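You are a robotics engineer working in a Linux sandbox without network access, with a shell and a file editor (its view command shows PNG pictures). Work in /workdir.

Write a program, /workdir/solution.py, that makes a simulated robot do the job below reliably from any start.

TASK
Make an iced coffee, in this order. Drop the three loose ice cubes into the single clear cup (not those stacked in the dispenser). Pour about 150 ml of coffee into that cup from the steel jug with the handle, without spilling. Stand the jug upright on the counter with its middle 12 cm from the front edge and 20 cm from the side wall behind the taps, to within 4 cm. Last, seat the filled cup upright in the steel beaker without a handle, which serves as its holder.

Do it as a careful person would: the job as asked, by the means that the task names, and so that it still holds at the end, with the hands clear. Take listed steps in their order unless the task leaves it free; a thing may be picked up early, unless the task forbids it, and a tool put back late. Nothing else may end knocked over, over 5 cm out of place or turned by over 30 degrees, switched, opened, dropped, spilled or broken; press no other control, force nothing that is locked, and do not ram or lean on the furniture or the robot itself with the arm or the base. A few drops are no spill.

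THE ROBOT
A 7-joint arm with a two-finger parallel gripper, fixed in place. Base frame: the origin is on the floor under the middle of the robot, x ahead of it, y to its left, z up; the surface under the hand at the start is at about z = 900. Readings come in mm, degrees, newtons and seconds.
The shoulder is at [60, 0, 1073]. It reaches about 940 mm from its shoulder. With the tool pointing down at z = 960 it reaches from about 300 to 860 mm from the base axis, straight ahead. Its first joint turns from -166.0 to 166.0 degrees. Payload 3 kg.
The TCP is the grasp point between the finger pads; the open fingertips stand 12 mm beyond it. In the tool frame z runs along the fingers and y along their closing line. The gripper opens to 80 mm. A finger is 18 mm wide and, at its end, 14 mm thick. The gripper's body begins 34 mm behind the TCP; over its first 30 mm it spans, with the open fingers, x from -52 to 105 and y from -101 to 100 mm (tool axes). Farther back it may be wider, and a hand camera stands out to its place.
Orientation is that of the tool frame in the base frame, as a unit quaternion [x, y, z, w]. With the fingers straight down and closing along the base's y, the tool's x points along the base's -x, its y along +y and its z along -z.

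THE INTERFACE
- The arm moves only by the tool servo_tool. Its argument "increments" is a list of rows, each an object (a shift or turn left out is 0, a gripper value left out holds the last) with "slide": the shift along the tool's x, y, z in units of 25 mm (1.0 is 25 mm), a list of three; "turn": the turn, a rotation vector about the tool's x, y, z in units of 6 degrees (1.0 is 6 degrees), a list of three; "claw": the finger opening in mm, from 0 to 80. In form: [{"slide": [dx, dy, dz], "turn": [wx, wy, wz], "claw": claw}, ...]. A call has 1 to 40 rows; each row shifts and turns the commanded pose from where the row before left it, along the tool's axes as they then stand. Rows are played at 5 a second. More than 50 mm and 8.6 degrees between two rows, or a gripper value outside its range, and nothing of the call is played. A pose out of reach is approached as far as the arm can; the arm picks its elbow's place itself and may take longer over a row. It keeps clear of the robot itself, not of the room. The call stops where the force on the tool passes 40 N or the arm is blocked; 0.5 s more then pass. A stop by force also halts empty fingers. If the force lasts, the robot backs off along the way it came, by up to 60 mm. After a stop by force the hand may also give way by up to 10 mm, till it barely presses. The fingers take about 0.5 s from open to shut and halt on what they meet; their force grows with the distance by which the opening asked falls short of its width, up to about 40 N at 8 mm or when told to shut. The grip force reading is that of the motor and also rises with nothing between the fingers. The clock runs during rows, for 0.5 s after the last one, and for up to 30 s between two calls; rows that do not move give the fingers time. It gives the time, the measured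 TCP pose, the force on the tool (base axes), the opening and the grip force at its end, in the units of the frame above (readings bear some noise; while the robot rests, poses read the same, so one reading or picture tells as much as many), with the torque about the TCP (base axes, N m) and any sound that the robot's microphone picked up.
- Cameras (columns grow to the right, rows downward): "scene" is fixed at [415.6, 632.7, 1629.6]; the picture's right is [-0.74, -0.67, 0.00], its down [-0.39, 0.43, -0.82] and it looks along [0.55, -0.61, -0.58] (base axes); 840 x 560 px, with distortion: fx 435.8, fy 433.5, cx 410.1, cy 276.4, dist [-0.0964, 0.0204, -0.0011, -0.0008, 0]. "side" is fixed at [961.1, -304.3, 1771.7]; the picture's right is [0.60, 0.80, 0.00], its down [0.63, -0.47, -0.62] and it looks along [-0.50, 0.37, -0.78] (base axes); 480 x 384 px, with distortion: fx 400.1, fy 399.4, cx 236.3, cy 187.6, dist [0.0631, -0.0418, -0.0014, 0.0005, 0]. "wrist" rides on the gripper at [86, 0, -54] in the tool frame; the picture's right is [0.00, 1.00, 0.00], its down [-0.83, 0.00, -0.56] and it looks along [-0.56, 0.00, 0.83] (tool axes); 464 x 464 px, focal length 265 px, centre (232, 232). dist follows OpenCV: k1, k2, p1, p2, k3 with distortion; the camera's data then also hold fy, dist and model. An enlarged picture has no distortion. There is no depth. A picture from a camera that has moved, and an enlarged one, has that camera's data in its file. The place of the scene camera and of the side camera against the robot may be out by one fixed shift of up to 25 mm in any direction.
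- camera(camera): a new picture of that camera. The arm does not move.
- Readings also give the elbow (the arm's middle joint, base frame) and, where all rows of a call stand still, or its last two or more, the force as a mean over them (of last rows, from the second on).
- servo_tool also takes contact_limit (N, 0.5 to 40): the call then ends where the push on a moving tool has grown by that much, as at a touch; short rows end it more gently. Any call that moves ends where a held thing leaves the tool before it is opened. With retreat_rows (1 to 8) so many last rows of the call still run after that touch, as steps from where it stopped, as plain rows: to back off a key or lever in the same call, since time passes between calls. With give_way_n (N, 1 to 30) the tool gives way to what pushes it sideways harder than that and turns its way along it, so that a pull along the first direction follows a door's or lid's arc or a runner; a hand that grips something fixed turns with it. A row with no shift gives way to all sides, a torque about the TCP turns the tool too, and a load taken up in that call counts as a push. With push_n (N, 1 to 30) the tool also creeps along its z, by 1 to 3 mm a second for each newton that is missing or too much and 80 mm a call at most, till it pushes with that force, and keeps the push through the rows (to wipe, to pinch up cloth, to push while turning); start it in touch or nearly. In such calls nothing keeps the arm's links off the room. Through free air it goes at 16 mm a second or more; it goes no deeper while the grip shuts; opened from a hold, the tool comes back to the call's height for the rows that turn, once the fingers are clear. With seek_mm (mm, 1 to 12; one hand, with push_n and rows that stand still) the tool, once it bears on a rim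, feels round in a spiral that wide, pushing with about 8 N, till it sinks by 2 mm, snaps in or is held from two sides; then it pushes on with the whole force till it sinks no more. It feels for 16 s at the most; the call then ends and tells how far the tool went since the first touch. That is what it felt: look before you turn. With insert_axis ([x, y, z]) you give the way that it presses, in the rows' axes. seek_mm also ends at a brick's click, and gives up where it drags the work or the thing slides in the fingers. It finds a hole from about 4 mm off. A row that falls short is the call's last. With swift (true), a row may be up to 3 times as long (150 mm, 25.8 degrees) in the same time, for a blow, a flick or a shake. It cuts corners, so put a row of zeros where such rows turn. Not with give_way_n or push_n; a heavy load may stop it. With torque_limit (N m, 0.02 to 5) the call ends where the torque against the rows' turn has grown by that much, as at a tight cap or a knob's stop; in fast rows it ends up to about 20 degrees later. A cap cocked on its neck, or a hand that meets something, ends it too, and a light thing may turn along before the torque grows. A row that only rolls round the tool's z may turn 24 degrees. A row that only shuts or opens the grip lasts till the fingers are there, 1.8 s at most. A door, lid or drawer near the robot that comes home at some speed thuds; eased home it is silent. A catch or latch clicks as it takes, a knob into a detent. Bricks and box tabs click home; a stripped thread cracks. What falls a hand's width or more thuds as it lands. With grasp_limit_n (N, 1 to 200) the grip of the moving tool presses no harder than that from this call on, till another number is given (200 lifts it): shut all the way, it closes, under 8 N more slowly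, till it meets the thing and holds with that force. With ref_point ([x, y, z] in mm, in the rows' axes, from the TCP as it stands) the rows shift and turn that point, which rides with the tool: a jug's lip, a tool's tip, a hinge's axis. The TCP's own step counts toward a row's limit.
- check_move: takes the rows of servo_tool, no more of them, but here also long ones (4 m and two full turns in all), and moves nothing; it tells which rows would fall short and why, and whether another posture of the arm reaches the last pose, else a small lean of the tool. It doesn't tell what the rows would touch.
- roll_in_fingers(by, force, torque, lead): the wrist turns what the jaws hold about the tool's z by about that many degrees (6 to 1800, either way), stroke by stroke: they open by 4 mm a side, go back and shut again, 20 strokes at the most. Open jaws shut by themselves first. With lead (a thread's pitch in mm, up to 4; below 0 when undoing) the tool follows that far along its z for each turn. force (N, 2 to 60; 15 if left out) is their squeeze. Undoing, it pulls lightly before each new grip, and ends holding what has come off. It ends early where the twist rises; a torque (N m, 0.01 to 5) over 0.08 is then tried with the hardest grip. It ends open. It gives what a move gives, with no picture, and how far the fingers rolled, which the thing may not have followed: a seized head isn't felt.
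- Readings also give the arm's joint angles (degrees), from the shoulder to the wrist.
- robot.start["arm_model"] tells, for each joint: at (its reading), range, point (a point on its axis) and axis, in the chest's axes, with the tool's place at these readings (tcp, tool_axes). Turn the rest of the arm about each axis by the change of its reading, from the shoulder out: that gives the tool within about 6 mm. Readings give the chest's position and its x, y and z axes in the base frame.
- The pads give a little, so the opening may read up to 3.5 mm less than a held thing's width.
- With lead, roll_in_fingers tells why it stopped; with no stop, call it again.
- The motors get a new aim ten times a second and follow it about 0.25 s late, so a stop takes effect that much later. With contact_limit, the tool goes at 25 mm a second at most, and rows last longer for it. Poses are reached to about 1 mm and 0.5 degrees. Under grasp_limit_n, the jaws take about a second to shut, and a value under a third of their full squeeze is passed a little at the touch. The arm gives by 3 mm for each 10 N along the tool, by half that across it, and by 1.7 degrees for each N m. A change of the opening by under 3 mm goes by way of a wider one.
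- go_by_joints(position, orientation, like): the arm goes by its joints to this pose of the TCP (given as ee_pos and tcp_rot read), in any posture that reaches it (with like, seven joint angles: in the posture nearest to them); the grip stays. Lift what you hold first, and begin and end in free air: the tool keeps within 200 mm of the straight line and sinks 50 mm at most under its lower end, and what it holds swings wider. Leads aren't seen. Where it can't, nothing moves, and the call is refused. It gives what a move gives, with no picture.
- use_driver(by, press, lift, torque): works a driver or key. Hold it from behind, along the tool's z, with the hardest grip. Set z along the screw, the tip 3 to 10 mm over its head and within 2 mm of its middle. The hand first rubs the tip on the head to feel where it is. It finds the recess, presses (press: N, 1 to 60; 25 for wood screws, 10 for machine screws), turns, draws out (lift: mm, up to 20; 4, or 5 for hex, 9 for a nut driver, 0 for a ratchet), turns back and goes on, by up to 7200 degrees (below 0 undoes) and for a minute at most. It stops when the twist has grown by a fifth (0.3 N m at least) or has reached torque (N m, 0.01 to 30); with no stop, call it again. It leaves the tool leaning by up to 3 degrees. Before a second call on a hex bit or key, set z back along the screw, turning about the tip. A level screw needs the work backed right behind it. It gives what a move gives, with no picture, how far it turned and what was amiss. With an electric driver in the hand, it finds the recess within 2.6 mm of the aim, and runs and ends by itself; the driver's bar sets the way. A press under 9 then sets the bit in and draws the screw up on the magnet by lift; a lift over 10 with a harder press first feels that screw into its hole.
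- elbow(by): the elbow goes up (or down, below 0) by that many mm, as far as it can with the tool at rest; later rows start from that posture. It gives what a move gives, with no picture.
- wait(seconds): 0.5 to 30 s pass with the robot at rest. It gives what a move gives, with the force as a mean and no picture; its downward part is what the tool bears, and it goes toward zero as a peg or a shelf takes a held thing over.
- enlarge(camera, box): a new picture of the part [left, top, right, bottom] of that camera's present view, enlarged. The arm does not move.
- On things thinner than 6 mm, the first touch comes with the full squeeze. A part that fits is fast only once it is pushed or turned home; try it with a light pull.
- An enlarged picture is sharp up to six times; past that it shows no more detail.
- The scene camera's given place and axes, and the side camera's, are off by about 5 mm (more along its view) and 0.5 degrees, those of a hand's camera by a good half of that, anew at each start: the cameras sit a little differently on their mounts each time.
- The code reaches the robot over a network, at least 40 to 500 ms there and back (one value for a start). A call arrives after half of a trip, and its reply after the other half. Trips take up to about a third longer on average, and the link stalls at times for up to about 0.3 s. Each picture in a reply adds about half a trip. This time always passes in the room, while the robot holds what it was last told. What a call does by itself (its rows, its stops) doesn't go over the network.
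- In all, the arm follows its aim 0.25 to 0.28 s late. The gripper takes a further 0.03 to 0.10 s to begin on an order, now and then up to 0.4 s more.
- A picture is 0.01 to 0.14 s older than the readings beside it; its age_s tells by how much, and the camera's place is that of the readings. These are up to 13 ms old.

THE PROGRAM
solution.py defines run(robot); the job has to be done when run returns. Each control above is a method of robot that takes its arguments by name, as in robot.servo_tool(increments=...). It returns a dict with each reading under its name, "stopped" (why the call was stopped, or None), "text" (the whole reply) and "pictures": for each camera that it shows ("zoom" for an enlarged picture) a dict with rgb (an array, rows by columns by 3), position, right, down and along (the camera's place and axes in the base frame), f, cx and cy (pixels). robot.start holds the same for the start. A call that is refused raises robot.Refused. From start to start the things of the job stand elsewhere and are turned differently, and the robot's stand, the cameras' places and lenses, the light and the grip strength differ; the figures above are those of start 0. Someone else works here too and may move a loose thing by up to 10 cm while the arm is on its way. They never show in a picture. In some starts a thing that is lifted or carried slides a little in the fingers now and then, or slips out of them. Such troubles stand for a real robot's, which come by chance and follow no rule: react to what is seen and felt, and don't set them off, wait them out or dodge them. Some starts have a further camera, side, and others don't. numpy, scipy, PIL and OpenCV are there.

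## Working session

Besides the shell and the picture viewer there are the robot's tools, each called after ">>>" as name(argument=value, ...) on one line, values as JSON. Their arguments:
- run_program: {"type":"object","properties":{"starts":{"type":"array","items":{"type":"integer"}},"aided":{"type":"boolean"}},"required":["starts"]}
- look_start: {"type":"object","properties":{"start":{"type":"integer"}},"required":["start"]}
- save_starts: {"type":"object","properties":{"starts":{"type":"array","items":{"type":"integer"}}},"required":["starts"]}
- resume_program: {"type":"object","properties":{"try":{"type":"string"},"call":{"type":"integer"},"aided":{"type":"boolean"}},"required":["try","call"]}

Start 0 reads:
time: 0.0
ee_pos: [350.1, -146.8, 1291.2]
tcp_rot: [0.001, 1.0, 0.0, 0.0]
wrist_force: [0.2, -0.4, 0.2]
torque: [0.01, 0.0, 0.01]
opening: 79.9
grip_force: 0.3
joint angles: [-18.2, -39.2, -5.3, 122.1, -3.3, 96.9, -22.7]
elbow: [-69.8, 35.7, 1370.8]
chest position: [0.1, -0.1, 1073.1]
chest axes: [[1.0, -0.0002, 0.0], [0.0002, 1.0, 0.0], [0.0, 0.0, 1.0]]
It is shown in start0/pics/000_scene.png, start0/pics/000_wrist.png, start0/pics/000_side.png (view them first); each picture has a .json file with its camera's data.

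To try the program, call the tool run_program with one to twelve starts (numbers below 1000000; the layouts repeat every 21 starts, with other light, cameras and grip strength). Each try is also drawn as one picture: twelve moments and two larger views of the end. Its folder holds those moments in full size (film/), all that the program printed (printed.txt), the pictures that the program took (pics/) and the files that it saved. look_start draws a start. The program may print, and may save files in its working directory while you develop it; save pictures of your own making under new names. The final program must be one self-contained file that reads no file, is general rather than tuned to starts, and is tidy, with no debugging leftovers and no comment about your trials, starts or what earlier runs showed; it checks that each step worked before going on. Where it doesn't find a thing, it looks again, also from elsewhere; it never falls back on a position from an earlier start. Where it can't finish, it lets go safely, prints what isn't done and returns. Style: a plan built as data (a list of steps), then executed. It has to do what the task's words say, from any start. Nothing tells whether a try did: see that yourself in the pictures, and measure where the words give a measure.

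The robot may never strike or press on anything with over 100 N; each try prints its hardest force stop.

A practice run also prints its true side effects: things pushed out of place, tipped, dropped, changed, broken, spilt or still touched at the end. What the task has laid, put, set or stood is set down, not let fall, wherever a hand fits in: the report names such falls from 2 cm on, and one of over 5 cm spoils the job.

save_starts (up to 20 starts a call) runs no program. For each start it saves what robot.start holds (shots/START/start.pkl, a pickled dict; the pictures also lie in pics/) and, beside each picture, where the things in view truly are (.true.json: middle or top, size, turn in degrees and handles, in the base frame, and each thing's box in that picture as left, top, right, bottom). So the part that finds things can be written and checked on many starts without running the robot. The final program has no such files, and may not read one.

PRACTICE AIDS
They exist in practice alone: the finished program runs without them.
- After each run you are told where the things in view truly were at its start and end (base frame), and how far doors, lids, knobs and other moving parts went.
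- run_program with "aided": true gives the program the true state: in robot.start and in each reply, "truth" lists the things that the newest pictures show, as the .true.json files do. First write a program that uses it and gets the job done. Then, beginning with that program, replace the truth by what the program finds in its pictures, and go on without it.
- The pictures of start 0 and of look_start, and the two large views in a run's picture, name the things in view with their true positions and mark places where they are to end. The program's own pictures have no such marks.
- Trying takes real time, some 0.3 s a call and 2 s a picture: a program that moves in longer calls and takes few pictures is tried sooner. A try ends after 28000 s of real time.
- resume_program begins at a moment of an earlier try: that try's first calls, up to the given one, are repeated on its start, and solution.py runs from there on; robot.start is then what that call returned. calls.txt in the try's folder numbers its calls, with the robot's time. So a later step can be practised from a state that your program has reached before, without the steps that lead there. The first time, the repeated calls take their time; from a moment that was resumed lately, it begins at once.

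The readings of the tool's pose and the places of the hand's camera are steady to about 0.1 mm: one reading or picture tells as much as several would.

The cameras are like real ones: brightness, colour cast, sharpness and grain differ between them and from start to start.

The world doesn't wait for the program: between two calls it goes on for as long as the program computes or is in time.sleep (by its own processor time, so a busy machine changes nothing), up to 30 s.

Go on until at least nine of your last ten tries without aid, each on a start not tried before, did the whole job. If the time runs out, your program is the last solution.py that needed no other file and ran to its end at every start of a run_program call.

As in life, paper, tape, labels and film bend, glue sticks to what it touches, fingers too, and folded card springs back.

```bash
cd /workdir; ls -laR . | head -50; cat start0/pics/*.json; nproc; free -g; python3 -c "import cv2, scipy, numpy; print(cv2.__version__, scipy.__version__, numpy.__version__)"; pip list 2>/dev/null
```

```text
.:
total 16
drwxr-xr-x  4 agent agent 4096 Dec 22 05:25 .
drwxr-xr-x 22 root  root  4096 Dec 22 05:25 ..
drwxr-xr-x  2 agent agent 4096 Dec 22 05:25 pics
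drwxr-xr-x  3 agent agent 4096 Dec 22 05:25 start0

./pics:
total 8
drwxr-xr-x 2 agent agent 4096 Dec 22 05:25 .
drwxr-xr-x 4 agent agent 4096 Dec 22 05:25 ..

./start0:
total 12
drwxr-xr-x 3 agent agent 4096 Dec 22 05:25 .
drwxr-xr-x 4 agent agent 4096 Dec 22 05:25 ..
drwxr-xr-x 2 agent agent 4096 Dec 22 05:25 pics

./start0/pics:
total 1196
drwxr-xr-x 2 agent agent   4096 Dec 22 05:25 .
drwxr-xr-x 3 agent agent   4096 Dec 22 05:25 ..
-rw-r--r-- 1 agent agent    275 Jan  1  1970 000_scene.json
-rw-r--r-- 1 agent agent 621869 Jan  1  1970 000_scene.png
-rw-r--r-- 1 agent agent    274 Jan  1  1970 000_side.json
-rw-r--r-- 1 agent agent 277991 Jan  1  1970 000_side.png
-rw-r--r-- 1 agent agent    195 Jan  1  1970 000_wrist.json
-rw-r--r-- 1 agent agent 299702 Jan  1  1970 000_wrist.png
{"position": [415.6, 632.7, 1629.6], "right": [-0.7432, -0.6691, 0.0], "down": [-0.3854, 0.4281, -0.8175], "along": [0.547, -0.6075, -0.576], "f": 435.8, "cx": 410.1, "cy": 276.4, "fy": 433.5, "dist": [-0.0964, 0.0204, -0.0011, -0.0008, 0], "model": "radial", "age_s": 0.053}{"position": [961.1, -304.3, 1771.7], "right": [0.6001, 0.7999, 0.0], "down": [0.626, -0.4696, -0.6226], "along": [-0.4981, 0.3736, -0.7825], "f": 400.1, "cx": 236.3, "cy": 187.6, "fy": 399.4, "dist": [0.0631, -0.0418, -0.0014, 0.0005, 0], "model": "radial", "age_s": 0.042}{"position": [264.9, -146.9, 1344.8], "right": [-0.0001, 1.0, 0.0014], "down": [0.8264, -0.0007, 0.5629], "along": [0.5629, 0.0012, -0.8264], "f": 265.4, "cx": 232.0, "cy": 232.0, "age_s": 0.047}2
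               total        used        free      shared  buff/cache   available
Mem:               3           0           3           0           0           3
Swap:              0           0           0
4.12.0 1.16.1 2.3.5
```

View /workdir/start0/pics/000_scene.png

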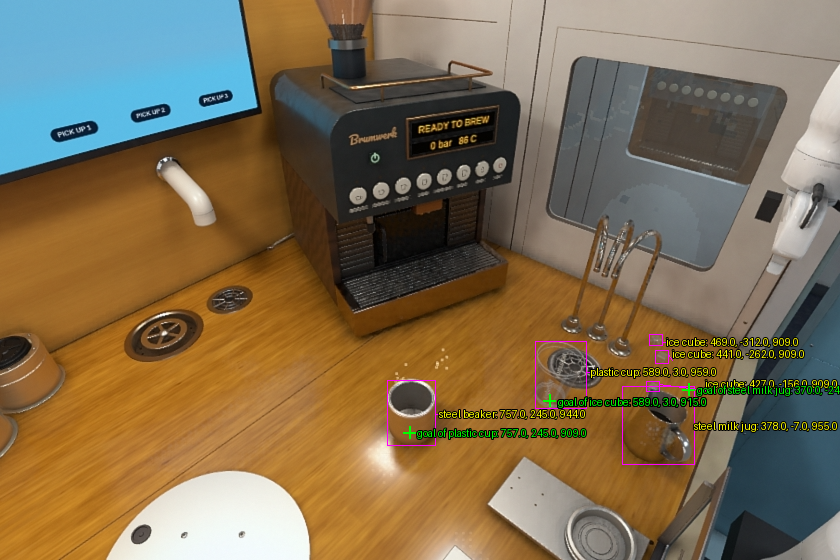

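View /workdir/start0/pics/000_wrist.png

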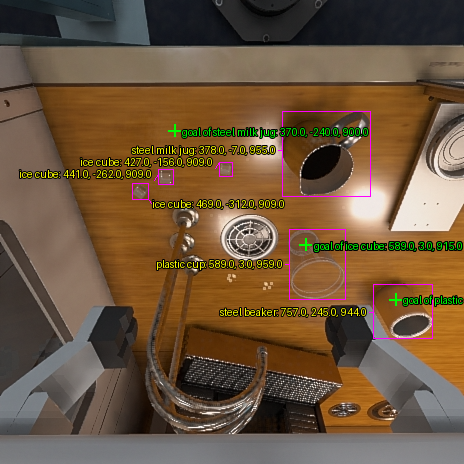

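View /workdir/start0/pics/000_side.png

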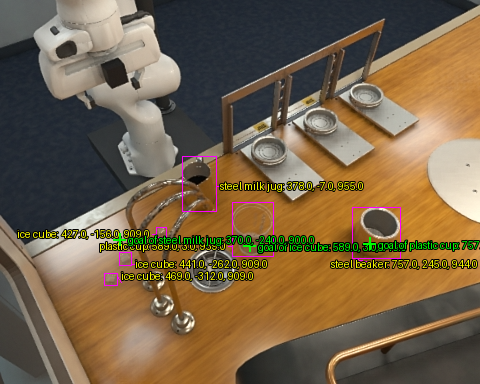

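>>> save_starts(starts=[0,1,2,3,4,5,6,7,8,9,10,11,12,13,14,15,16,17,18,19])

```text
shots/0: start.pkl, pics/000_scene.true.json, pics/000_wrist.true.json, pics/000_side.true.json
shots/1: start.pkl, pics/000_scene.true.json, pics/000_wrist.true.json, pics/000_side.true.json
shots/2: start.pkl, pics/000_scene.true.json, pics/000_wrist.true.json, pics/000_side.true.json
shots/3: start.pkl, pics/000_scene.true.json, pics/000_wrist.true.json, pics/000_side.true.json
shots/4: start.pkl, pics/000_scene.true.json, pics/000_wrist.true.json, pics/000_side.true.json
shots/5: start.pkl, pics/000_scene.true.json, pics/000_wrist.true.json, pics/000_side.true.json
shots/6: start.pkl, pics/000_scene.true.json, pics/000_wrist.true.json, pics/000_side.true.json
shots/7: start.pkl, pics/000_scene.true.json, pics/000_wrist.true.json, pics/000_side.true.json
shots/8: start.pkl, pics/000_scene.true.json, pics/000_wrist.true.json, pics/000_side.true.json
shots/9: start.pkl, pics/000_scene.true.json, pics/000_wrist.true.json, pics/000_side.true.json
shots/10: start.pkl, pics/000_scene.true.json, pics/000_wrist.true.json, pics/000_side.true.json
shots/11: start.pkl, pics/000_scene.true.json, pics/000_wrist.true.json, pics/000_side.true.json
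shots/12: start.pkl, pics/000_scene.true.json, pics/000_wrist.true.json, pics/000_side.true.json
shots/13: start.pkl, pics/000_scene.true.json, pics/000_wrist.true.json, pics/000_side.true.json
shots/14: start.pkl, pics/000_scene.true.json, pics/000_wrist.true.json, pics/000_side.true.json
shots/15: start.pkl, pics/000_scene.true.json, pics/000_wrist.true.json, pics/000_side.true.json
shots/16: start.pkl, pics/000_scene.true.json, pics/000_wrist.true.json, pics/000_side.true.json
shots/17: start.pkl, pics/000_scene.true.json, pics/000_wrist.true.json, pics/000_side.true.json
shots/18: start.pkl, pics/000_scene.true.json, pics/000_wrist.true.json, pics/000_side.true.json
shots/19: start.pkl, pics/000_scene.true.json, pics/000_wrist.true.json, pics/000_side.true.json
```

```bash
cd /workdir; ls shots/0 shots/0/pics; cat shots/0/pics/000_wrist.true.json; echo; python3 -c "
import pickle
s=pickle.load(open('shots/0/start.pkl','rb'))
for k,v in s.items():
    if k=='pictures':
        for c,p in v.items(): print(c,{a:(b.shape if hasattr(b,'shape') and a=='rgb' else b) for a,b in p.items()})
    else: print(k,':',v)
"
```

```text
shots/0:
pics
start.pkl

shots/0/pics:
000_scene.json
000_scene.png
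000_scene.true.json
000_side.json
000_side.png
000_side.true.json
000_wrist.json
000_wrist.png
000_wrist.true.json
{"time_s": 0.0, "things": [{"name": "ice cube", "centre": [441.0, -262.0, 909.0], "size": [21.0, 21.0, 19.0], "yaw": 87.0, "tilt": 0, "foot_top_z": [900.0, 919.0], "box": [158, 169, 173, 184]}, {"name": "plastic cup", "centre": [589.0, 3.0, 959.0], "size": [89.0, 87.0, 118.0], "yaw": 107.0, "tilt": 0, "foot_top_z": [900.0, 1018.0], "box": [289, 229, 345, 299]}, {"name": "ice cube", "centre": [469.0, -312.0, 909.0], "size": [22.0, 20.0, 19.0], "yaw": 47.0, "tilt": 0, "foot_top_z": [900.0, 919.0], "box": [132, 183, 148, 199]}, {"name": "ice cube", "centre": [427.0, -156.0, 909.0], "size": [21.0, 19.0, 19.0], "yaw": -98.0, "tilt": 0, "foot_top_z": [900.0, 919.0], "box": [219, 162, 232, 176]}, {"name": "steel milk jug", "centre": [378.0, -7.0, 955.0], "size": [125.0, 86.0, 110.0], "yaw": 142.0, "tilt": 0, "foot_top_z": [900.0, 1010.0], "handles": [[330.0, 31.0, 970.0]], "box": [282, 111, 370, 196]}, {"name": "right counter corner", "top": [410.0, -130.0, 900.0], "size": [440.0, 160.0], "yaw": -90.0}, {"name": "steel beaker", "centre": [757.0, 245.0, 944.0], "size": [87.0, 87.0, 88.0], "yaw": 81.0, "tilt": 0, "foot_top_z": [900.0, 988.0], "box": [373, 284, 432, 338]}]}
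stopped : None
text : time: 0.0
ee_pos: [350.1, -146.8, 1291.2]
tcp_rot: [0.001, 1.0, 0.0, 0.0]
wrist_force: [0.2, -0.4, 0.2]
torque: [0.01, 0.0, 0.01]
opening: 79.9
grip_force: 0.3
joint angles: [-18.2, -39.2, -5.3, 122.1, -3.3, 96.9, -22.7]
elbow: [-69.8, 35.7, 1370.8]
chest position: [0.1, -0.1, 1073.1]
chest axes: [[1.0, -0.0002, 0.0], [0.0002, 1.0, 0.0], [0.0, 0.0, 1.0]]
time : 0.0
ee_pos : [350.1, -146.8, 1291.2]
tcp_rot : [0.001, 1.0, 0.0, 0.0]
wrist_force : [0.2, -0.4, 0.2]
torque : [0.01, 0.0, 0.01]
opening : 79.9
grip_force : 0.3
joint angles : [-18.2, -39.2, -5.3, 122.1, -3.3, 96.9, -22.7]
elbow : [-69.8, 35.7, 1370.8]
chest position : [0.1, -0.1, 1073.1]
chest axes : [[1.0, -0.0002, 0.0], [0.0002, 1.0, 0.0], [0.0, 0.0, 1.0]]
scene {'position': array([ 415.6,  632.7, 1629.6]), 'right': array([-0.7432, -0.6691,  0.    ]), 'down': array([-0.3854,  0.4281, -0.8175]), 'along': array([ 0.547 , -0.6075, -0.576 ]), 'f': 435.8, 'cx': 410.1, 'cy': 276.4, 'fy': 433.5, 'dist': array([-0.0964,  0.0204, -0.0011, -0.0008,  0.    ]), 'model': 'radial', 'age_s': 0.053, 'rgb': (560, 840, 3)}
wrist {'position': array([ 264.9, -146.9, 1344.8]), 'right': array([-1.0e-04,  1.0e+00,  1.4e-03]), 'down': array([ 8.264e-01, -7.000e-04,  5.629e-01]), 'along': array([ 0.5629,  0.0012, -0.8264]), 'f': 265.4, 'cx': 232.0, 'cy': 232.0, 'age_s': 0.047, 'rgb': (464, 464, 3)}
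side {'position': array([ 961.1, -304.3, 1771.7]), 'right': array([0.6001, 0.7999, 0.    ]), 'down': array([ 0.626 , -0.4696, -0.6226]), 'along': array([-0.4981,  0.3736, -0.7825]), 'f': 400.1, 'cx': 236.3, 'cy': 187.6, 'fy': 399.4, 'dist': array([ 0.0631, -0.0418, -0.0014,  0.0005,  0.    ]), 'model': 'radial', 'age_s': 0.042, 'rgb': (384, 480, 3)}
arm_model : {'at': [-18.2, -39.22, -5.32, 122.12, -3.35, 96.93, -22.68], 'range': [[-164.0, 164.0], [-99.0, 99.0], [-164.0, 164.0], [6.0, 174.0], [-164.0, 164.0], [-33.0, 179.0], [-209.0, 119.0]], 'point': [[60.0, 0.0, 0.0], [60.0, 0.0, 0.0], [-129.8, 62.4, 244.8], [-71.7, 35.3, 296.8], [268.7, -112.7, 425.1], [268.7, -112.7, 425.1], [350.0, -146.6, 318.2]], 'axis': [[0.0, 0.0, 1.0], [0.3123, 0.95, 0.0], [-0.6007, 0.1975, 0.7747], [0.3792, 0.9235, 0.0586], [0.9155, -0.3836, 0.1214], [0.3864, 0.9223, 0.0006], [0.0008, 0.0003, -1.0]], 'slides': [False, False, False, False, False, False, False], 'tcp': [350.0, -146.6, 218.2], 'tool_axes': [[-1.0, 0.0009, -0.0008], [0.0009, 1.0, 0.0003], [0.0008, 0.0003, -1.0]]}
```

>>> save_starts(starts=[20,21,22,23,24,25,26,27,28,29,30,31,32,33,34,35,36,37,38,39])

```text
shots/20: start.pkl, pics/000_scene.true.json, pics/000_wrist.true.json, pics/000_side.true.json
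shots/21: start.pkl, pics/000_scene.true.json, pics/000_wrist.true.json, pics/000_side.true.json
shots/22: start.pkl, pics/000_scene.true.json, pics/000_wrist.true.json, pics/000_side.true.json
shots/23: start.pkl, pics/000_scene.true.json, pics/000_wrist.true.json, pics/000_side.true.json
shots/24: start.pkl, pics/000_scene.true.json, pics/000_wrist.true.json, pics/000_side.true.json
shots/25: start.pkl, pics/000_scene.true.json, pics/000_wrist.true.json, pics/000_side.true.json
shots/26: start.pkl, pics/000_scene.true.json, pics/000_wrist.true.json, pics/000_side.true.json
shots/27: start.pkl, pics/000_scene.true.json, pics/000_wrist.true.json, pics/000_side.true.json
shots/28: start.pkl, pics/000_scene.true.json, pics/000_wrist.true.json, pics/000_side.true.json
shots/29: start.pkl, pics/000_scene.true.json, pics/000_wrist.true.json, pics/000_side.true.json
shots/30: start.pkl, pics/000_scene.true.json, pics/000_wrist.true.json, pics/000_side.true.json
shots/31: start.pkl, pics/000_scene.true.json, pics/000_wrist.true.json, pics/000_side.true.json
shots/32: start.pkl, pics/000_scene.true.json, pics/000_wrist.true.json, pics/000_side.true.json
shots/33: start.pkl, pics/000_scene.true.json, pics/000_wrist.true.json, pics/000_side.true.json
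shots/34: start.pkl, pics/000_scene.true.json, pics/000_wrist.true.json, pics/000_side.true.json
shots/35: start.pkl, pics/000_scene.true.json, pics/000_wrist.true.json, pics/000_side.true.json
shots/36: start.pkl, pics/000_scene.true.json, pics/000_wrist.true.json, pics/000_side.true.json
shots/37: start.pkl, pics/000_scene.true.json, pics/000_wrist.true.json, pics/000_side.true.json
shots/38: start.pkl, pics/000_scene.true.json, pics/000_wrist.true.json, pics/000_side.true.json
shots/39: start.pkl, pics/000_scene.true.json, pics/000_wrist.true.json, pics/000_side.true.json
```

```bash
cd /workdir; cat > tab.py <<'E'
import json,pickle,glob,numpy as np
for i in range(40):
    s=pickle.load(open(f'shots/{i}/start.pkl','rb'))
    T={}
    for c in ['wrist','scene','side']:
        try: t=json.load(open(f'shots/{i}/pics/000_{c}.true.json'))
        except: continue
        for th in t['things']:
            T[(th['name'],tuple(th.get('centre',th.get('top'))))]=th
    print('---',i,s['ee_pos'],s['tcp_rot'],s['chest position'],list(s['pictures']), s['pictures']['scene']['position'],s['pictures']['side']['position'] if 'side' in s['pictures'] else None)
    if i<23:
      for k in sorted(T):
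        th=T[k]; print('    ',k,th['size'],th['yaw'],th.get('handles',''))
E
python3 tab.py
```

```text
--- 0 [350.1, -146.8, 1291.2] [0.001, 1.0, 0.0, 0.0] [0.1, -0.1, 1073.1] ['scene', 'wrist', 'side'] [ 415.6  632.7 1629.6] [ 961.1 -304.3 1771.7]
     ('ice cube', (427.0, -156.0, 909.0)) [21.0, 19.0, 19.0] -98.0 
     ('ice cube', (441.0, -262.0, 909.0)) [21.0, 21.0, 19.0] 87.0 
     ('ice cube', (469.0, -312.0, 909.0)) [22.0, 20.0, 19.0] 47.0 
     ('plastic cup', (589.0, 3.0, 959.0)) [89.0, 87.0, 118.0] 107.0 
     ('right counter corner', (410.0, -130.0, 900.0)) [440.0, 160.0] -90.0 
     ('steel beaker', (757.0, 245.0, 944.0)) [87.0, 87.0, 88.0] 81.0 
     ('steel milk jug', (378.0, -7.0, 955.0)) [125.0, 86.0, 110.0] 142.0 [[330.0, 31.0, 970.0]]
--- 1 [505.8, 119.8, 1335.7] [0.0, 1.0, 0.0, 0.0] [-0.1, -0.0, 1073.0] ['scene', 'wrist', 'side'] [ 396.   625.8 1471.4] [1077.6  406.7 1524.9]
     ('ice cube', (450.0, -243.0, 909.0)) [21.0, 21.0, 19.0] 180.0 
     ('ice cube', (465.0, -133.0, 909.0)) [22.0, 20.0, 19.0] -121.0 
     ('ice cube', (498.0, -249.0, 909.0)) [21.0, 19.0, 19.0] -115.0 
     ('plastic cup', (852.0, 19.0, 959.0)) [89.0, 87.0, 118.0] 178.0 
     ('right counter corner', (460.0, -80.0, 900.0)) [440.0, 160.0] -90.0 Traceback (most recent call last):
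  File "/workdir/tab.py", line 13, in <module>
    th=T[k]; print('    ',k,th['size'],th['yaw'],th.get('handles',''))
                            ~~^^^^^^^^
KeyError: 'size'
```

```bash
cd /workdir; sed -i "s/th\['size'\],th\['yaw'\]/th.get('size',th),th.get('yaw')/" tab.py; python3 tab.py
```

```text
--- 0 [350.1, -146.8, 1291.2] [0.001, 1.0, 0.0, 0.0] [0.1, -0.1, 1073.1] ['scene', 'wrist', 'side'] [ 415.6  632.7 1629.6] [ 961.1 -304.3 1771.7]
     ('ice cube', (427.0, -156.0, 909.0)) [21.0, 19.0, 19.0] -98.0 
     ('ice cube', (441.0, -262.0, 909.0)) [21.0, 21.0, 19.0] 87.0 
     ('ice cube', (469.0, -312.0, 909.0)) [22.0, 20.0, 19.0] 47.0 
     ('plastic cup', (589.0, 3.0, 959.0)) [89.0, 87.0, 118.0] 107.0 
     ('right counter corner', (410.0, -130.0, 900.0)) [440.0, 160.0] -90.0 
     ('steel beaker', (757.0, 245.0, 944.0)) [87.0, 87.0, 88.0] 81.0 
     ('steel milk jug', (378.0, -7.0, 955.0)) [125.0, 86.0, 110.0] 142.0 [[330.0, 31.0, 970.0]]
--- 1 [505.8, 119.8, 1335.7] [0.0, 1.0, 0.0, 0.0] [-0.1, -0.0, 1073.0] ['scene', 'wrist', 'side'] [ 396.   625.8 1471.4] [1077.6  406.7 1524.9]
     ('ice cube', (450.0, -243.0, 909.0)) [21.0, 21.0, 19.0] 180.0 
     ('ice cube', (465.0, -133.0, 909.0)) [22.0, 20.0, 19.0] -121.0 
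     ('ice cube', (498.0, -249.0, 909.0)) [21.0, 19.0, 19.0] -115.0 
     ('plastic cup', (852.0, 19.0, 959.0)) [89.0, 87.0, 118.0] 178.0 
     ('right counter corner', (460.0, -80.0, 900.0)) [440.0, 160.0] -90.0 
     ('right pick-up tray', (477.0, 276.0, 916.0)) {'name': 'right pick-up tray', 'centre': [477.0, 276.0, 916.0], 'handles': [[374.0, 276.0, 912.0]], 'moves': 'slides', 'axis': [-1.0, 0.0, 0.0], 'now': 0.0, 'shut_open': [0.0, 135.0], 'box': [343, 256, 473, 386]} None [[374.0, 276.0, 912.0]]
     ('steel beaker', (758.0, 141.0, 944.0)) [87.0, 87.0, 88.0] -137.0 
     ('steel milk jug', (426.0, 53.0, 955.0)) [125.0, 86.0, 110.0] -77.0 [[440.0, -6.0, 970.0]]
--- 2 [450.8, 133.6, 1327.8] [0.0, 1.0, 0.0, 0.0] [-0.1, 0.1, 1072.9] ['scene', 'wrist', 'side'] [ 242.5  491.4 1470.7] [ 570.1 -383.6 1726.2]
     ('ice cube', (689.0, -66.0, 909.0)) [21.0, 19.0, 19.0] -13.0 
     ('ice cube', (709.0, 34.0, 909.0)) [22.0, 20.0, 19.0] 79.0 
     ('ice cube', (845.0, -33.0, 909.0)) [21.0, 21.0, 19.0] -38.0 
     ('plastic cup', (739.0, 388.0, 959.0)) [89.0, 87.0, 118.0] 41.0 
     ('right counter corner', (665.0, 57.0, 900.0)) [440.0, 160.0] -45.0 
     ('steel beaker', (635.0, 706.0, 944.0)) [87.0, 87.0, 88.0] -149.0 
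     ('steel milk jug', (576.0, 145.0, 955.0)) [125.0, 86.0, 110.0] -68.0 [[599.0, 89.0, 970.0]]
--- 3 [462.1, 0.2, 1267.6] [0.0, 1.0, 0.0, 0.0] [-0.1, 0.0, 1073.0] ['scene', 'wrist', 'side'] [  71.8  496.8 1467.8] [-181.3  397.1 1732.1]
     ('ice cube', (385.0, 213.0, 909.0)) [21.0, 21.0, 19.0] -174.0 
     ('ice cube', (521.0, 84.0, 909.0)) [21.0, 19.0, 19.0] 163.0 
     ('ice cube', (559.0, 156.0, 909.0)) [22.0, 20.0, 19.0] 38.0 
     ('plastic cup', (428.0, 642.0, 959.0)) [89.0, 87.0, 118.0] 139.0 
     ('right counter corner', (417.0, 304.0, 900.0)) [440.0, 160.0] -45.0 
     ('soda menu tile', (453.0, -311.0, 1224.0)) {'name': 'soda menu tile', 'centre': [453.0, -311.0, 1224.0], 'handles': [[452.0, -310.0, 1224.0]], 'moves': 'slides', 'axis': [0.71, -0.71, 0.0], 'now': -0.0, 'shut_open': [0.0, 2.0]} None [[452.0, -310.0, 1224.0]]
     ('steel beaker', (490.0, 753.0, 944.0)) [87.0, 87.0, 88.0] -169.0 
     ('steel milk jug', (365.0, 376.0, 955.0)) [125.0, 86.0, 110.0] 100.0 [[354.0, 436.0, 970.0]]
--- 4 [392.9, 214.9, 1290.1] [0.0, 1.0, 0.0, 0.0] [-0.0, 0.1, 1072.9] ['scene', 'wrist', 'side'] [ 384.5  493.6 1622.9] [ 156.6 1106.3 1515.7]
     ('ice cube', (274.0, 272.0, 909.0)) [22.0, 20.0, 19.0] -126.0 
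     ('ice cube', (453.0, 266.0, 909.0)) [21.0, 21.0, 19.0] 38.0 
     ('ice cube', (566.0, 163.0, 909.0)) [21.0, 19.0, 19.0] 30.0 
     ('plastic cup', (362.0, 461.0, 959.0)) [89.0, 87.0, 118.0] 31.0 
     ('right counter corner', (382.0, 269.0, 900.0)) [440.0, 160.0] -45.0 
     ('steel beaker', (298.0, 747.0, 944.0)) [87.0, 87.0, 88.0] -11.0 
     ('steel milk jug', (202.0, 386.0, 955.0)) [125.0, 86.0, 110.0] 52.0 [[239.0, 434.0, 970.0]]
--- 5 [427.6, -35.8, 1358.2] [0.0, 1.0, 0.0, 0.0] [0.2, 0.0, 1072.8] ['scene', 'wrist', 'side'] [ 231.2  479.1 1470.1] [1241.7  602.6 1376. ]
     ('ice cube', (363.0, -95.0, 909.0)) [22.0, 20.0, 19.0] 164.0 
     ('ice cube', (471.0, -50.0, 909.0)) [21.0, 19.0, 19.0] 46.0 
     ('ice cube', (500.0, 12.0, 909.0)) [21.0, 21.0, 19.0] -96.0 
     ('plastic cup', (727.0, 51.0, 959.0)) [89.0, 87.0, 118.0] 17.0 
     ('right counter corner', (410.0, -30.0, 900.0)) [440.0, 160.0] -90.0 
     ('steel beaker', (865.0, 395.0, 944.0)) [87.0, 87.0, 88.0] 146.0 
     ('steel milk jug', (477.0, 118.0, 955.0)) [125.0, 86.0, 110.0] 144.0 [[428.0, 154.0, 970.0]]
--- 6 [379.7, 339.8, 1358.3] [0.0, 1.0, 0.0, 0.0] [-0.0, 0.1, 1073.0] ['scene', 'wrist', 'side'] [  63.3 -481.  1629.4] [ 994.8  556.4 1518.5]
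     ('ice cube', (406.0, -136.0, 909.0)) [22.0, 20.0, 19.0] -120.0 
     ('ice cube', (418.0, -258.0, 909.0)) [21.0, 19.0, 19.0] 135.0 
     ('ice cube', (514.0, -108.0, 909.0)) [21.0, 21.0, 19.0] -51.0 
     ('plastic cup', (745.0, 284.0, 959.0)) [89.0, 87.0, 118.0] 24.0 
     ('right counter corner', (460.0, -80.0, 900.0)) [440.0, 160.0] -90.0 
     ('steel beaker', (769.0, 86.0, 944.0)) [87.0, 87.0, 88.0] -49.0 
     ('steel milk jug', (448.0, 2.0, 955.0)) [125.0, 86.0, 110.0] 19.0 [[506.0, 22.0, 970.0]]
--- 7 [393.4, 157.4, 1328.8] [0.0, 1.0, 0.0, 0.0] [0.1, 0.2, 1073.1] ['scene', 'wrist', 'side'] [ 210.1 -624.4 1638. ] [-330.4  647.4 1693.5]
     ('ice cube', (342.0, 592.0, 909.0)) [21.0, 19.0, 19.0] -61.0 
     ('ice cube', (423.0, 500.0, 909.0)) [22.0, 20.0, 19.0] 8.0 
     ('ice cube', (539.0, 510.0, 909.0)) [21.0, 21.0, 19.0] 5.0 
     ('iced latte menu tile', (790.0, 100.0, 1265.0)) {'name': 'iced latte menu tile', 'centre': [790.0, 100.0, 1265.0], 'handles': [[789.0, 100.0, 1265.0]], 'moves': 'slides', 'axis': [1.0, 0.0, 0.0], 'now': -0.0, 'shut_open': [0.0, 2.0], 'box': [288, -11, 328, -4]} None [[789.0, 100.0, 1265.0]]
     ('plastic cup', (232.0, 766.0, 959.0)) [89.0, 87.0, 118.0] -15.0 
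     ('right counter corner', (330.0, 510.0, 900.0)) [440.0, 160.0] 0.0 
     ('soda menu tile', (790.0, 100.0, 1224.0)) {'name': 'soda menu tile', 'centre': [790.0, 100.0, 1224.0], 'handles': [[789.0, 100.0, 1224.0]], 'moves': 'slides', 'axis': [1.0, 0.0, 0.0], 'now': -0.0, 'shut_open': [0.0, 2.0], 'box': [287, -5, 327, 11]} None [[789.0, 100.0, 1224.0]]
     ('steel beaker', (75.0, 696.0, 944.0)) [87.0, 87.0, 88.0] -115.0 
     ('steel milk jug', (217.0, 449.0, 955.0)) [125.0, 86.0, 110.0] -1.0 [[278.0, 448.0, 970.0]]
--- 8 [460.9, 151.5, 1312.7] [0.0, 1.0, 0.0, 0.0] [0.1, 0.1, 1073.0] ['scene', 'wrist', 'side'] [ 226.6  481.4 1625.4] [ 371.   631.  1623.5]
     ('ice cube', (372.0, -247.0, 909.0)) [21.0, 19.0, 19.0] 107.0 
     ('ice cube', (372.0, 29.0, 909.0)) [22.0, 20.0, 19.0] -76.0 
     ('ice cube', (431.0, 54.0, 909.0)) [21.0, 21.0, 19.0] -31.0 
     ('plastic cup', (596.0, 168.0, 959.0)) [89.0, 87.0, 118.0] 79.0 
     ('right counter corner', (460.0, -30.0, 900.0)) [440.0, 160.0] -90.0 
     ('right pick-up tray', (477.0, 326.0, 916.0)) {'name': 'right pick-up tray', 'centre': [477.0, 326.0, 916.0], 'handles': [[374.0, 326.0, 912.0]], 'moves': 'slides', 'axis': [-1.0, 0.0, 0.0], 'now': 0.0, 'shut_open': [0.0, 135.0], 'box': [122, 309, 260, 386]} None [[374.0, 326.0, 912.0]]
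     ('steel beaker', (765.0, 182.0, 944.0)) [87.0, 87.0, 88.0] -45.0 
     ('steel milk jug', (368.0, 142.0, 955.0)) [125.0, 86.0, 110.0] -174.0 [[307.0, 136.0, 970.0]]
--- 9 [156.4, -429.7, 1312.8] [0.0, 1.0, 0.0, 0.0] [-0.0, -0.1, 1073.1] ['scene', 'wrist', 'side'] [ 390.7  479.9 1628. ] [ 605.6  306.2 1500.6]
     ('ice cube', (163.0, -518.0, 909.0)) [22.0, 20.0, 19.0] 124.0 
     ('ice cube', (198.0, -338.0, 909.0)) [21.0, 21.0, 19.0] 27.0 
     ('ice cube', (282.0, -404.0, 909.0)) [21.0, 19.0, 19.0] -80.0 
     ('plastic cup', (682.0, -377.0, 959.0)) [89.0, 87.0, 118.0] 116.0 
     ('right counter corner', (198.0, -382.0, 900.0)) [440.0, 160.0] -135.0 
     ('steel beaker', (564.0, -513.0, 944.0)) [87.0, 87.0, 88.0] -42.0 
     ('steel milk jug', (360.0, -220.0, 955.0)) [125.0, 86.0, 110.0] 119.0 [[330.0, -166.0, 970.0]]
--- 10 [302.6, 405.5, 1284.4] [0.0, 1.0, 0.0, 0.0] [-0.0, -0.0, 1072.9] ['scene', 'wrist', 'side'] [  69.4  505.1 1465.7] [ 582.4  749.  1764.9]
     ('ice cube', (365.0, 188.0, 909.0)) [21.0, 21.0, 19.0] -87.0 
     ('ice cube', (406.0, 291.0, 909.0)) [21.0, 19.0, 19.0] -160.0 
     ('ice cube', (563.0, 177.0, 909.0)) [22.0, 20.0, 19.0] 142.0 
     ('plastic cup', (429.0, 530.0, 959.0)) [89.0, 87.0, 118.0] 107.0 
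     ('right counter corner', (417.0, 233.0, 900.0)) [440.0, 160.0] -45.0 
     ('right pick-up tray', (177.0, 497.0, 916.0)) {'name': 'right pick-up tray', 'centre': [177.0, 497.0, 916.0], 'handles': [[105.0, 424.0, 912.0]], 'moves': 'slides', 'axis': [-0.71, -0.71, 0.0], 'now': 0.0, 'shut_open': [0.0, 135.0], 'box': [313, 210, 389, 312]} None [[105.0, 424.0, 912.0]]
     ('steel beaker', (602.0, 575.0, 944.0)) [87.0, 87.0, 88.0] -152.0 
     ('steel milk jug', (347.0, 381.0, 955.0)) [125.0, 86.0, 110.0] 7.0 [[408.0, 389.0, 970.0]]
--- 11 [444.9, 338.0, 1322.3] [0.0, 1.0, 0.0, 0.0] [0.0, -0.2, 1073.2] ['scene', 'wrist', 'side'] [ 239.6  486.2 1470.6] [ 979.7  302.9 1754.1]
     ('ice cube', (474.0, -192.0, 909.0)) [21.0, 19.0, 19.0] 120.0 
     ('ice cube', (492.0, -128.0, 909.0)) [21.0, 21.0, 19.0] -77.0 
     ('ice cube', (550.0, -123.0, 909.0)) [22.0, 20.0, 19.0] -21.0 
     ('middle pick-up tray', (527.0, 479.0, 916.0)) {'name': 'middle pick-up tray', 'centre': [527.0, 479.0, 916.0], 'handles': [[424.0, 479.0, 912.0]], 'moves': 'slides', 'axis': [-1.0, 0.0, 0.0], 'now': 0.0, 'shut_open': [0.0, 135.0], 'box': [348, 227, 422, 337]} None [[424.0, 479.0, 912.0]]
     ('plastic cup', (759.0, 292.0, 959.0)) [89.0, 87.0, 118.0] 173.0 
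     ('right counter corner', (510.0, -80.0, 900.0)) [440.0, 160.0] -90.0 
     ('right pick-up tray', (527.0, 276.0, 916.0)) {'name': 'right pick-up tray', 'centre': [527.0, 276.0, 916.0], 'handles': [[424.0, 276.0, 912.0]], 'moves': 'slides', 'axis': [-1.0, 0.0, 0.0], 'now': 0.0, 'shut_open': [0.0, 135.0], 'box': [261, 200, 337, 299]} None [[424.0, 276.0, 912.0]]
     ('steel beaker', (829.0, 68.0, 944.0)) [87.0, 87.0, 88.0] 83.0 
     ('steel milk jug', (562.0, 126.0, 955.0)) [125.0, 86.0, 110.0] -176.0 [[501.0, 121.0, 970.0]]
--- 12 [299.7, 422.6, 1356.1] [0.0, 1.0, 0.0, 0.0] [0.0, -0.0, 1073.0] ['scene', 'wrist', 'side'] [  69.5  640.4 1467.5] [-167.9  890.8 1574.8]
     ('ice cube', (326.0, 234.0, 909.0)) [21.0, 19.0, 19.0] 56.0 
     ('ice cube', (390.0, 273.0, 909.0)) [22.0, 20.0, 19.0] 159.0 
     ('ice cube', (466.0, 86.0, 909.0)) [21.0, 21.0, 19.0] 164.0 
     ('plastic cup', (520.0, 595.0, 959.0)) [89.0, 87.0, 118.0] -80.0 
     ('right counter corner', (382.0, 269.0, 900.0)) [440.0, 160.0] -45.0 
     ('steel beaker', (315.0, 687.0, 944.0)) [87.0, 87.0, 88.0] -44.0 
     ('steel milk jug', (192.0, 382.0, 955.0)) [125.0, 86.0, 110.0] -180.0 [[131.0, 382.0, 970.0]]
--- 13 [431.3, -130.8, 1256.2] [0.0, 1.0, 0.0, 0.0] [0.0, 0.0, 1073.0] ['scene', 'wrist', 'side'] [ 226.2 -493.7 1618.9] [ 834.3  -45.  1778.1]
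     ('ice cube', (167.0, -464.0, 909.0)) [21.0, 21.0, 19.0] -106.0 
     ('ice cube', (272.0, -387.0, 909.0)) [21.0, 19.0, 19.0] -166.0 
     ('ice cube', (298.0, -537.0, 909.0)) [22.0, 20.0, 19.0] 7.0 
     ('plastic cup', (610.0, -394.0, 959.0)) [89.0, 87.0, 118.0] -15.0 
     ('right counter corner', (304.0, -417.0, 900.0)) [440.0, 160.0] -135.0 
     ('right pick-up tray', (568.0, -177.0, 916.0)) {'name': 'right pick-up tray', 'centre': [568.0, -177.0, 916.0], 'handles': [[495.0, -105.0, 912.0]], 'moves': 'slides', 'axis': [-0.71, 0.71, 0.0], 'now': 0.0, 'shut_open': [0.0, 135.0], 'box': [207, 284, 311, 343]} None [[495.0, -105.0, 912.0]]
     ('steel beaker', (796.0, -467.0, 944.0)) [87.0, 87.0, 88.0] -42.0 
     ('steel milk jug', (401.0, -248.0, 955.0)) [125.0, 86.0, 110.0] -79.0 [[413.0, -308.0, 970.0]]
--- 14 [431.2, 110.0, 1329.2] [0.001, 1.0, 0.0, 0.0] [-0.1, 0.0, 1072.9] ['scene', 'wrist', 'side'] [ 218.2  478.1 1627.7] [ 187.7  624.5 1602.8]
     ('ice cube', (336.0, -185.0, 909.0)) [21.0, 19.0, 19.0] -24.0 
     ('ice cube', (450.0, -136.0, 909.0)) [22.0, 20.0, 19.0] 90.0 
     ('ice cube', (488.0, -200.0, 909.0)) [21.0, 21.0, 19.0] 153.0 
     ('plastic cup', (610.0, 250.0, 959.0)) [89.0, 87.0, 118.0] 86.0 
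     ('right counter corner', (410.0, -30.0, 900.0)) [440.0, 160.0] -90.0 
     ('steel beaker', (810.0, -24.0, 944.0)) [87.0, 87.0, 88.0] -81.0 
     ('steel milk jug', (392.0, 93.0, 955.0)) [125.0, 86.0, 110.0] 32.0 [[444.0, 125.0, 970.0]]
--- 15 [527.5, -99.9, 1262.5] [0.0, 1.0, 0.0, 0.0] [-0.1, 0.0, 1072.9] ['scene', 'wrist', 'side'] [ 414.7  633.6 1467.9] [ 937.6 -266.9 1777.4]
     ('americano key', (955.0, -84.0, 1254.0)) {'name': 'americano key', 'centre': [955.0, -84.0, 1254.0], 'handles': [[953.0, -83.0, 1254.0]], 'moves': 'slides', 'axis': [0.94, -0.34, 0.0], 'now': -0.0, 'shut_open': [0.0, 2.0]} None [[953.0, -83.0, 1254.0]]
     ('hot water key', (938.0, -131.0, 1254.0)) {'name': 'hot water key', 'centre': [938.0, -131.0, 1254.0], 'handles': [[936.0, -130.0, 1254.0]], 'moves': 'slides', 'axis': [0.94, -0.34, 0.0], 'now': -0.0, 'shut_open': [0.0, 2.0]} None [[936.0, -130.0, 1254.0]]
     ('ice cube', (361.0, -329.0, 909.0)) [21.0, 19.0, 19.0] -2.0 
     ('ice cube', (447.0, -355.0, 909.0)) [22.0, 20.0, 19.0] 51.0 
     ('ice cube', (459.0, -182.0, 909.0)) [21.0, 21.0, 19.0] 71.0 
     ('lungo key', (972.0, -37.0, 1254.0)) {'name': 'lungo key', 'centre': [972.0, -37.0, 1254.0], 'handles': [[971.0, -36.0, 1254.0]], 'moves': 'slides', 'axis': [0.94, -0.34, 0.0], 'now': -0.0, 'shut_open': [0.0, 2.0]} None [[971.0, -36.0, 1254.0]]
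     ('plastic cup', (663.0, 245.0, 959.0)) [89.0, 87.0, 118.0] -154.0 
     ('right counter corner', (410.0, -130.0, 900.0)) [440.0, 160.0] -90.0 
     ('rinse key', (921.0, -178.0, 1254.0)) {'name': 'rinse key', 'centre': [921.0, -178.0, 1254.0], 'handles': [[919.0, -177.0, 1254.0]], 'moves': 'slides', 'axis': [0.94, -0.34, 0.0], 'now': -0.0, 'shut_open': [0.0, 2.0]} None [[919.0, -177.0, 1254.0]]
     ('steel beaker', (800.0, -5.0, 944.0)) [87.0, 87.0, 88.0] 61.0 
     ('steel milk jug', (383.0, 32.0, 955.0)) [125.0, 86.0, 110.0] -63.0 [[411.0, -22.0, 970.0]]
     ('stop key', (904.0, -225.0, 1254.0)) {'name': 'stop key', 'centre': [904.0, -225.0, 1254.0], 'handles': [[902.0, -224.0, 1254.0]], 'moves': 'slides', 'axis': [0.94, -0.34, 0.0], 'now': -0.0, 'shut_open': [0.0, 2.0]} None [[902.0, -224.0, 1254.0]]
--- 16 [508.5, 219.5, 1286.8] [0.0, 1.0, 0.0, 0.0] [-0.1, 0.1, 1073.0] ['scene', 'wrist', 'side'] [  72.2  496.2 1468.4] [ 679.1  733.8 1800.2]
     ('ice cube', (519.0, 119.0, 909.0)) [21.0, 19.0, 19.0] 166.0 
     ('ice cube', (542.0, 178.0, 909.0)) [22.0, 20.0, 19.0] 178.0 
     ('ice cube', (634.0, 3.0, 909.0)) [21.0, 21.0, 19.0] 126.0 
     ('plastic cup', (494.0, 593.0, 959.0)) [89.0, 87.0, 118.0] -138.0 
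     ('right counter corner', (523.0, 198.0, 900.0)) [440.0, 160.0] -45.0 
     ('steel beaker', (742.0, 472.0, 944.0)) [87.0, 87.0, 88.0] -37.0 
     ('steel milk jug', (341.0, 305.0, 955.0)) [125.0, 86.0, 110.0] 0.0 [[401.0, 305.0, 970.0]]
--- 17 [446.7, 331.8, 1343.4] [0.0, 1.0, 0.0, 0.0] [-0.1, 0.1, 1073.1] ['scene', 'wrist', 'side'] [ 240.   488.6 1469.2] [ 566.6  704.2 1781.2]
     ('ice cube', (617.0, 115.0, 909.0)) [22.0, 20.0, 19.0] 45.0 
     ('ice cube', (658.0, 105.0, 909.0)) [21.0, 21.0, 19.0] 34.0 
     ('ice cube', (717.0, -82.0, 909.0)) [21.0, 19.0, 19.0] 138.0 
     ('plastic cup', (841.0, 320.0, 959.0)) [89.0, 87.0, 118.0] 172.0 
     ('right counter corner', (594.0, 57.0, 900.0)) [440.0, 160.0] -45.0 
     ('right pick-up tray', (354.0, 320.0, 916.0)) {'name': 'right pick-up tray', 'centre': [354.0, 320.0, 916.0], 'handles': [[281.0, 247.0, 912.0]], 'moves': 'slides', 'axis': [-0.71, -0.71, 0.0], 'now': 0.0, 'shut_open': [0.0, 135.0], 'box': [266, 220, 374, 329]} None [[281.0, 247.0, 912.0]]
     ('steel beaker', (523.0, 470.0, 944.0)) [87.0, 87.0, 88.0] 39.0 
     ('steel milk jug', (512.0, 238.0, 955.0)) [125.0, 86.0, 110.0] -101.0 [[500.0, 178.0, 970.0]]
--- 18 [318.3, -267.6, 1249.7] [0.0, 1.0, 0.0, 0.0] [-0.0, -0.1, 1073.2] ['scene', 'wrist', 'side'] [  68.4  485.9 1629.3] [ 354.4  608.6 1699.4]
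     ('ice cube', (422.0, -108.0, 909.0)) [21.0, 19.0, 19.0] -36.0 
     ('ice cube', (453.0, -309.0, 909.0)) [22.0, 20.0, 19.0] 8.0 
     ('ice cube', (544.0, -42.0, 909.0)) [21.0, 21.0, 19.0] 97.0 
     ('plastic cup', (829.0, 122.0, 959.0)) [89.0, 87.0, 118.0] 170.0 
     ('right counter corner', (510.0, -80.0, 900.0)) [440.0, 160.0] -90.0 
     ('soda menu tile', (100.0, -540.0, 1224.0)) {'name': 'soda menu tile', 'centre': [100.0, -540.0, 1224.0], 'handles': [[100.0, -539.0, 1224.0]], 'moves': 'slides', 'axis': [0.0, -1.0, 0.0], 'now': -0.0, 'shut_open': [0.0, 2.0], 'box': [445, 11, 487, 29]} None [[100.0, -539.0, 1224.0]]
     ('steel beaker', (739.0, 247.0, 944.0)) [87.0, 87.0, 88.0] 80.0 
     ('steel milk jug', (545.0, 118.0, 955.0)) [125.0, 86.0, 110.0] 163.0 [[486.0, 135.0, 970.0]]
--- 19 [427.3, 242.8, 1335.0] [0.0, 1.0, 0.0, 0.0] [-0.1, -0.1, 1073.1] ['scene', 'wrist', 'side'] [ 226.5  628.4 1628.5] [ -94.6  642.7 1545.2]
     ('ice cube', (368.0, -128.0, 909.0)) [21.0, 21.0, 19.0] 139.0 
     ('ice cube', (412.0, -74.0, 909.0)) [22.0, 20.0, 19.0] -104.0 
     ('ice cube', (433.0, -184.0, 909.0)) [21.0, 19.0, 19.0] -159.0 
     ('plastic cup', (666.0, 323.0, 959.0)) [89.0, 87.0, 118.0] 5.0 
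     ('right counter corner', (360.0, 20.0, 900.0)) [440.0, 160.0] -90.0 
     ('right pick-up tray', (377.0, 376.0, 916.0)) {'name': 'right pick-up tray', 'centre': [377.0, 376.0, 916.0], 'handles': [[274.0, 376.0, 912.0]], 'moves': 'slides', 'axis': [-1.0, 0.0, 0.0], 'now': 0.0, 'shut_open': [0.0, 135.0], 'box': [108, 279, 231, 386]} None [[274.0, 376.0, 912.0]]
     ('steel beaker', (859.0, 341.0, 944.0)) [87.0, 87.0, 88.0] 95.0 
     ('steel milk jug', (367.0, 222.0, 955.0)) [125.0, 86.0, 110.0] 146.0 [[316.0, 256.0, 970.0]]
--- 20 [452.6, -23.8, 1262.3] [0.0, 1.0, 0.0, 0.0] [-0.1, 0.1, 1072.8] ['scene', 'wrist', 'side'] [ 237.7  485.8 1468.7] [1142.1  511.  1590.1]
     ('hot water key', (888.0, -81.0, 1254.0)) {'name': 'hot water key', 'centre': [888.0, -81.0, 1254.0], 'handles': [[886.0, -80.0, 1254.0]], 'moves': 'slides', 'axis': [0.94, -0.34, 0.0], 'now': -0.0, 'shut_open': [0.0, 2.0]} None [[886.0, -80.0, 1254.0]]
     ('ice cube', (349.0, -235.0, 909.0)) [21.0, 21.0, 19.0] 26.0 
     ('ice cube', (380.0, -193.0, 909.0)) [22.0, 20.0, 19.0] -108.0 
     ('ice cube', (449.0, -255.0, 909.0)) [21.0, 19.0, 19.0] 161.0 
     ('plastic cup', (634.0, 198.0, 959.0)) [89.0, 87.0, 118.0] 98.0 
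     ('right counter corner', (360.0, -80.0, 900.0)) [440.0, 160.0] -90.0 
     ('rinse key', (871.0, -128.0, 1254.0)) {'name': 'rinse key', 'centre': [871.0, -128.0, 1254.0], 'handles': [[869.0, -127.0, 1254.0]], 'moves': 'slides', 'axis': [0.94, -0.34, 0.0], 'now': -0.0, 'shut_open': [0.0, 2.0]} None [[869.0, -127.0, 1254.0]]
     ('steel beaker', (833.0, 367.0, 944.0)) [87.0, 87.0, 88.0] 116.0 
     ('steel milk jug', (303.0, 91.0, 955.0)) [125.0, 86.0, 110.0] -176.0 [[242.0, 87.0, 970.0]]
     ('stop key', (854.0, -175.0, 1254.0)) {'name': 'stop key', 'centre': [854.0, -175.0, 1254.0], 'handles': [[852.0, -174.0, 1254.0]], 'moves': 'slides', 'axis': [0.94, -0.34, 0.0], 'now': -0.0, 'shut_open': [0.0, 2.0]} None [[852.0, -174.0, 1254.0]]
--- 21 [418.8, 185.9, 1312.8] [0.0, 1.0, 0.0, 0.0] [0.0, 0.0, 1073.2] ['scene', 'wrist', 'side'] [  59.  -482.9 1624.9] [1140.1  101.2 1647.3]
     ('ice cube', (427.0, -156.0, 909.0)) [21.0, 19.0, 19.0] -98.0 
     ('ice cube', (441.0, -262.0, 909.0)) [21.0, 21.0, 19.0] 87.0 
     ('ice cube', (469.0, -312.0, 909.0)) [22.0, 20.0, 19.0] 47.0 
     ('plastic cup', (589.0, 3.0, 959.0)) [89.0, 87.0, 118.0] 107.0 
     ('right counter corner', (410.0, -130.0, 900.0)) [440.0, 160.0] -90.0 
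     ('right pick-up tray', (427.0, 226.0, 916.0)) {'name': 'right pick-up tray', 'centre': [427.0, 226.0, 916.0], 'handles': [[324.0, 226.0, 912.0]], 'moves': 'slides', 'axis': [-1.0, 0.0, 0.0], 'now': 0.0, 'shut_open': [0.0, 135.0], 'box': [301, 175, 357, 257]} None [[324.0, 226.0, 912.0]]
     ('steel beaker', (757.0, 245.0, 944.0)) [87.0, 87.0, 88.0] 81.0 
     ('steel milk jug', (378.0, -7.0, 955.0)) [125.0, 86.0, 110.0] 142.0 [[330.0, 31.0, 970.0]]
--- 22 [439.4, -28.9, 1302.6] [0.0, 1.0, 0.0, 0.0] [-0.1, 0.2, 1072.9] ['scene', 'wrist', 'side'] [ 408.9  479.1 1468.7] [ 718.1  573.3 1609.2]
     ('ice cube', (450.0, -243.0, 909.0)) [21.0, 21.0, 19.0] 180.0 
     ('ice cube', (465.0, -133.0, 909.0)) [22.0, 20.0, 19.0] -121.0 
     ('ice cube', (498.0, -249.0, 909.0)) [21.0, 19.0, 19.0] -115.0 
     ('plastic cup', (852.0, 19.0, 959.0)) [89.0, 87.0, 118.0] 178.0 
     ('right counter corner', (460.0, -80.0, 900.0)) [440.0, 160.0] -90.0 
     ('steel beaker', (758.0, 141.0, 944.0)) [87.0, 87.0, 88.0] -137.0 
     ('steel milk jug', (426.0, 53.0, 955.0)) [125.0, 86.0, 110.0] -77.0 [[440.0, -6.0, 970.0]]
--- 23 [554.1, -49.8, 1255.6] [0.0, 1.0, 0.0, 0.0] [0.1, 0.2, 1072.8] ['scene', 'wrist', 'side'] [  68.3 -481.4 1634.7] [ 249.6  932.3 1608.8]
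--- 24 [413.2, 59.1, 1322.6] [0.0, 1.0, 0.0, 0.0] [0.1, 0.0, 1073.2] ['scene', 'wrist', 'side'] [  69.2  488.8 1468.2] [-216.4  597.1 1650.3]
--- 25 [147.3, 352.1, 1330.1] [0.0, 1.0, 0.0, 0.0] [-0.1, 0.0, 1073.1] ['scene', 'wrist', 'side'] [ 389.2  494.5 1620.2] [ -98.3  961.1 1580.9]
--- 26 [388.8, 290.4, 1257.6] [0.0, 1.0, 0.0, 0.0] [0.2, 0.1, 1073.0] ['scene', 'wrist', 'side'] [  73.3  489.5 1473.2] [1184.9  675.6 1385.6]
--- 27 [307.8, -282.8, 1304.5] [0.0, 1.0, 0.0, 0.0] [0.0, 0.1, 1072.9] ['scene', 'wrist', 'side'] [ 400.1  480.2 1625.5] [ 509.6  622.5 1677. ]
--- 28 [309.5, 282.5, 1348.4] [0.0, 1.0, 0.0, 0.0] [-0.0, -0.2, 1072.9] ['scene', 'wrist', 'side'] [  62.7  642.7 1621.5] [-194.3  412.8 1773.1]
--- 29 [518.6, 109.9, 1333.2] [0.0, 1.0, 0.0, 0.0] [-0.0, 0.1, 1073.0] ['scene', 'wrist', 'side'] [ 416.7  489.9 1625.2] [ 295.6  438.7 1784.2]
--- 30 [484.3, -29.5, 1269.3] [0.0, 1.0, 0.0, 0.0] [0.0, -0.0, 1073.1] ['scene', 'wrist', 'side'] [ 224.3 -487.2 1620.9] [-230.9 -458.7 1731.2]
--- 31 [180.2, 357.7, 1354.8] [0.0, 1.0, 0.0, 0.0] [-0.0, 0.2, 1073.1] ['scene', 'wrist', 'side'] [ 216.6  635.4 1621.7] [ 310.5  813.2 1742.9]
--- 32 [375.1, -284.5, 1333.0] [0.0, 1.0, 0.0, 0.0] [-0.1, -0.2, 1073.1] ['scene', 'wrist', 'side'] [ 416.4  632.1 1470.9] [ 567.8  719.1 1569.9]
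--- 33 [410.4, -1.7, 1323.9] [-0.001, 1.0, 0.0, 0.0] [-0.2, 0.1, 1073.2] ['scene', 'wrist', 'side'] [ 402.   634.7 1622. ] [-177.8  458.7 1798.1]
--- 34 [97.2, -472.8, 1328.2] [0.0, 1.0, 0.0, 0.0] [0.1, 0.1, 1073.1] ['scene', 'wrist', 'side'] [ 409.1  479.  1628.9] [ 724.   223.  1625.9]
--- 35 [525.0, 61.6, 1277.3] [0.0, 1.0, 0.0, 0.0] [0.1, -0.0, 1073.0] ['scene', 'wrist', 'side'] [ 237.9  641.2 1625.5] [ 266.3  563.8 1701.3]
--- 36 [509.5, -38.7, 1346.9] [0.0, 1.0, 0.0, 0.0] [0.1, -0.1, 1073.0] ['scene', 'wrist', 'side'] [ 397.1  477.3 1469. ] [ -15.7 -460.  1632.5]
--- 37 [147.2, 462.2, 1353.2] [0.0, 1.0, 0.0, 0.0] [-0.1, 0.0, 1073.0] ['scene', 'wrist', 'side'] [ 218.8 -474.2 1633.8] [-209.5  625.4 1531.8]
--- 38 [416.1, 256.9, 1354.2] [0.0, 1.0, 0.0, 0.0] [0.0, 0.1, 1073.0] ['scene', 'wrist', 'side'] [ 403.   484.4 1622.2] [ -83.3  545.8 1517.9]
--- 39 [467.9, -76.0, 1332.1] [0.0, 1.0, 0.0, 0.0] [0.1, 0.1, 1073.0] ['scene', 'wrist', 'side'] [  68.1  484.3 1630.4] [ 720.6  643.4 1668.8]
```

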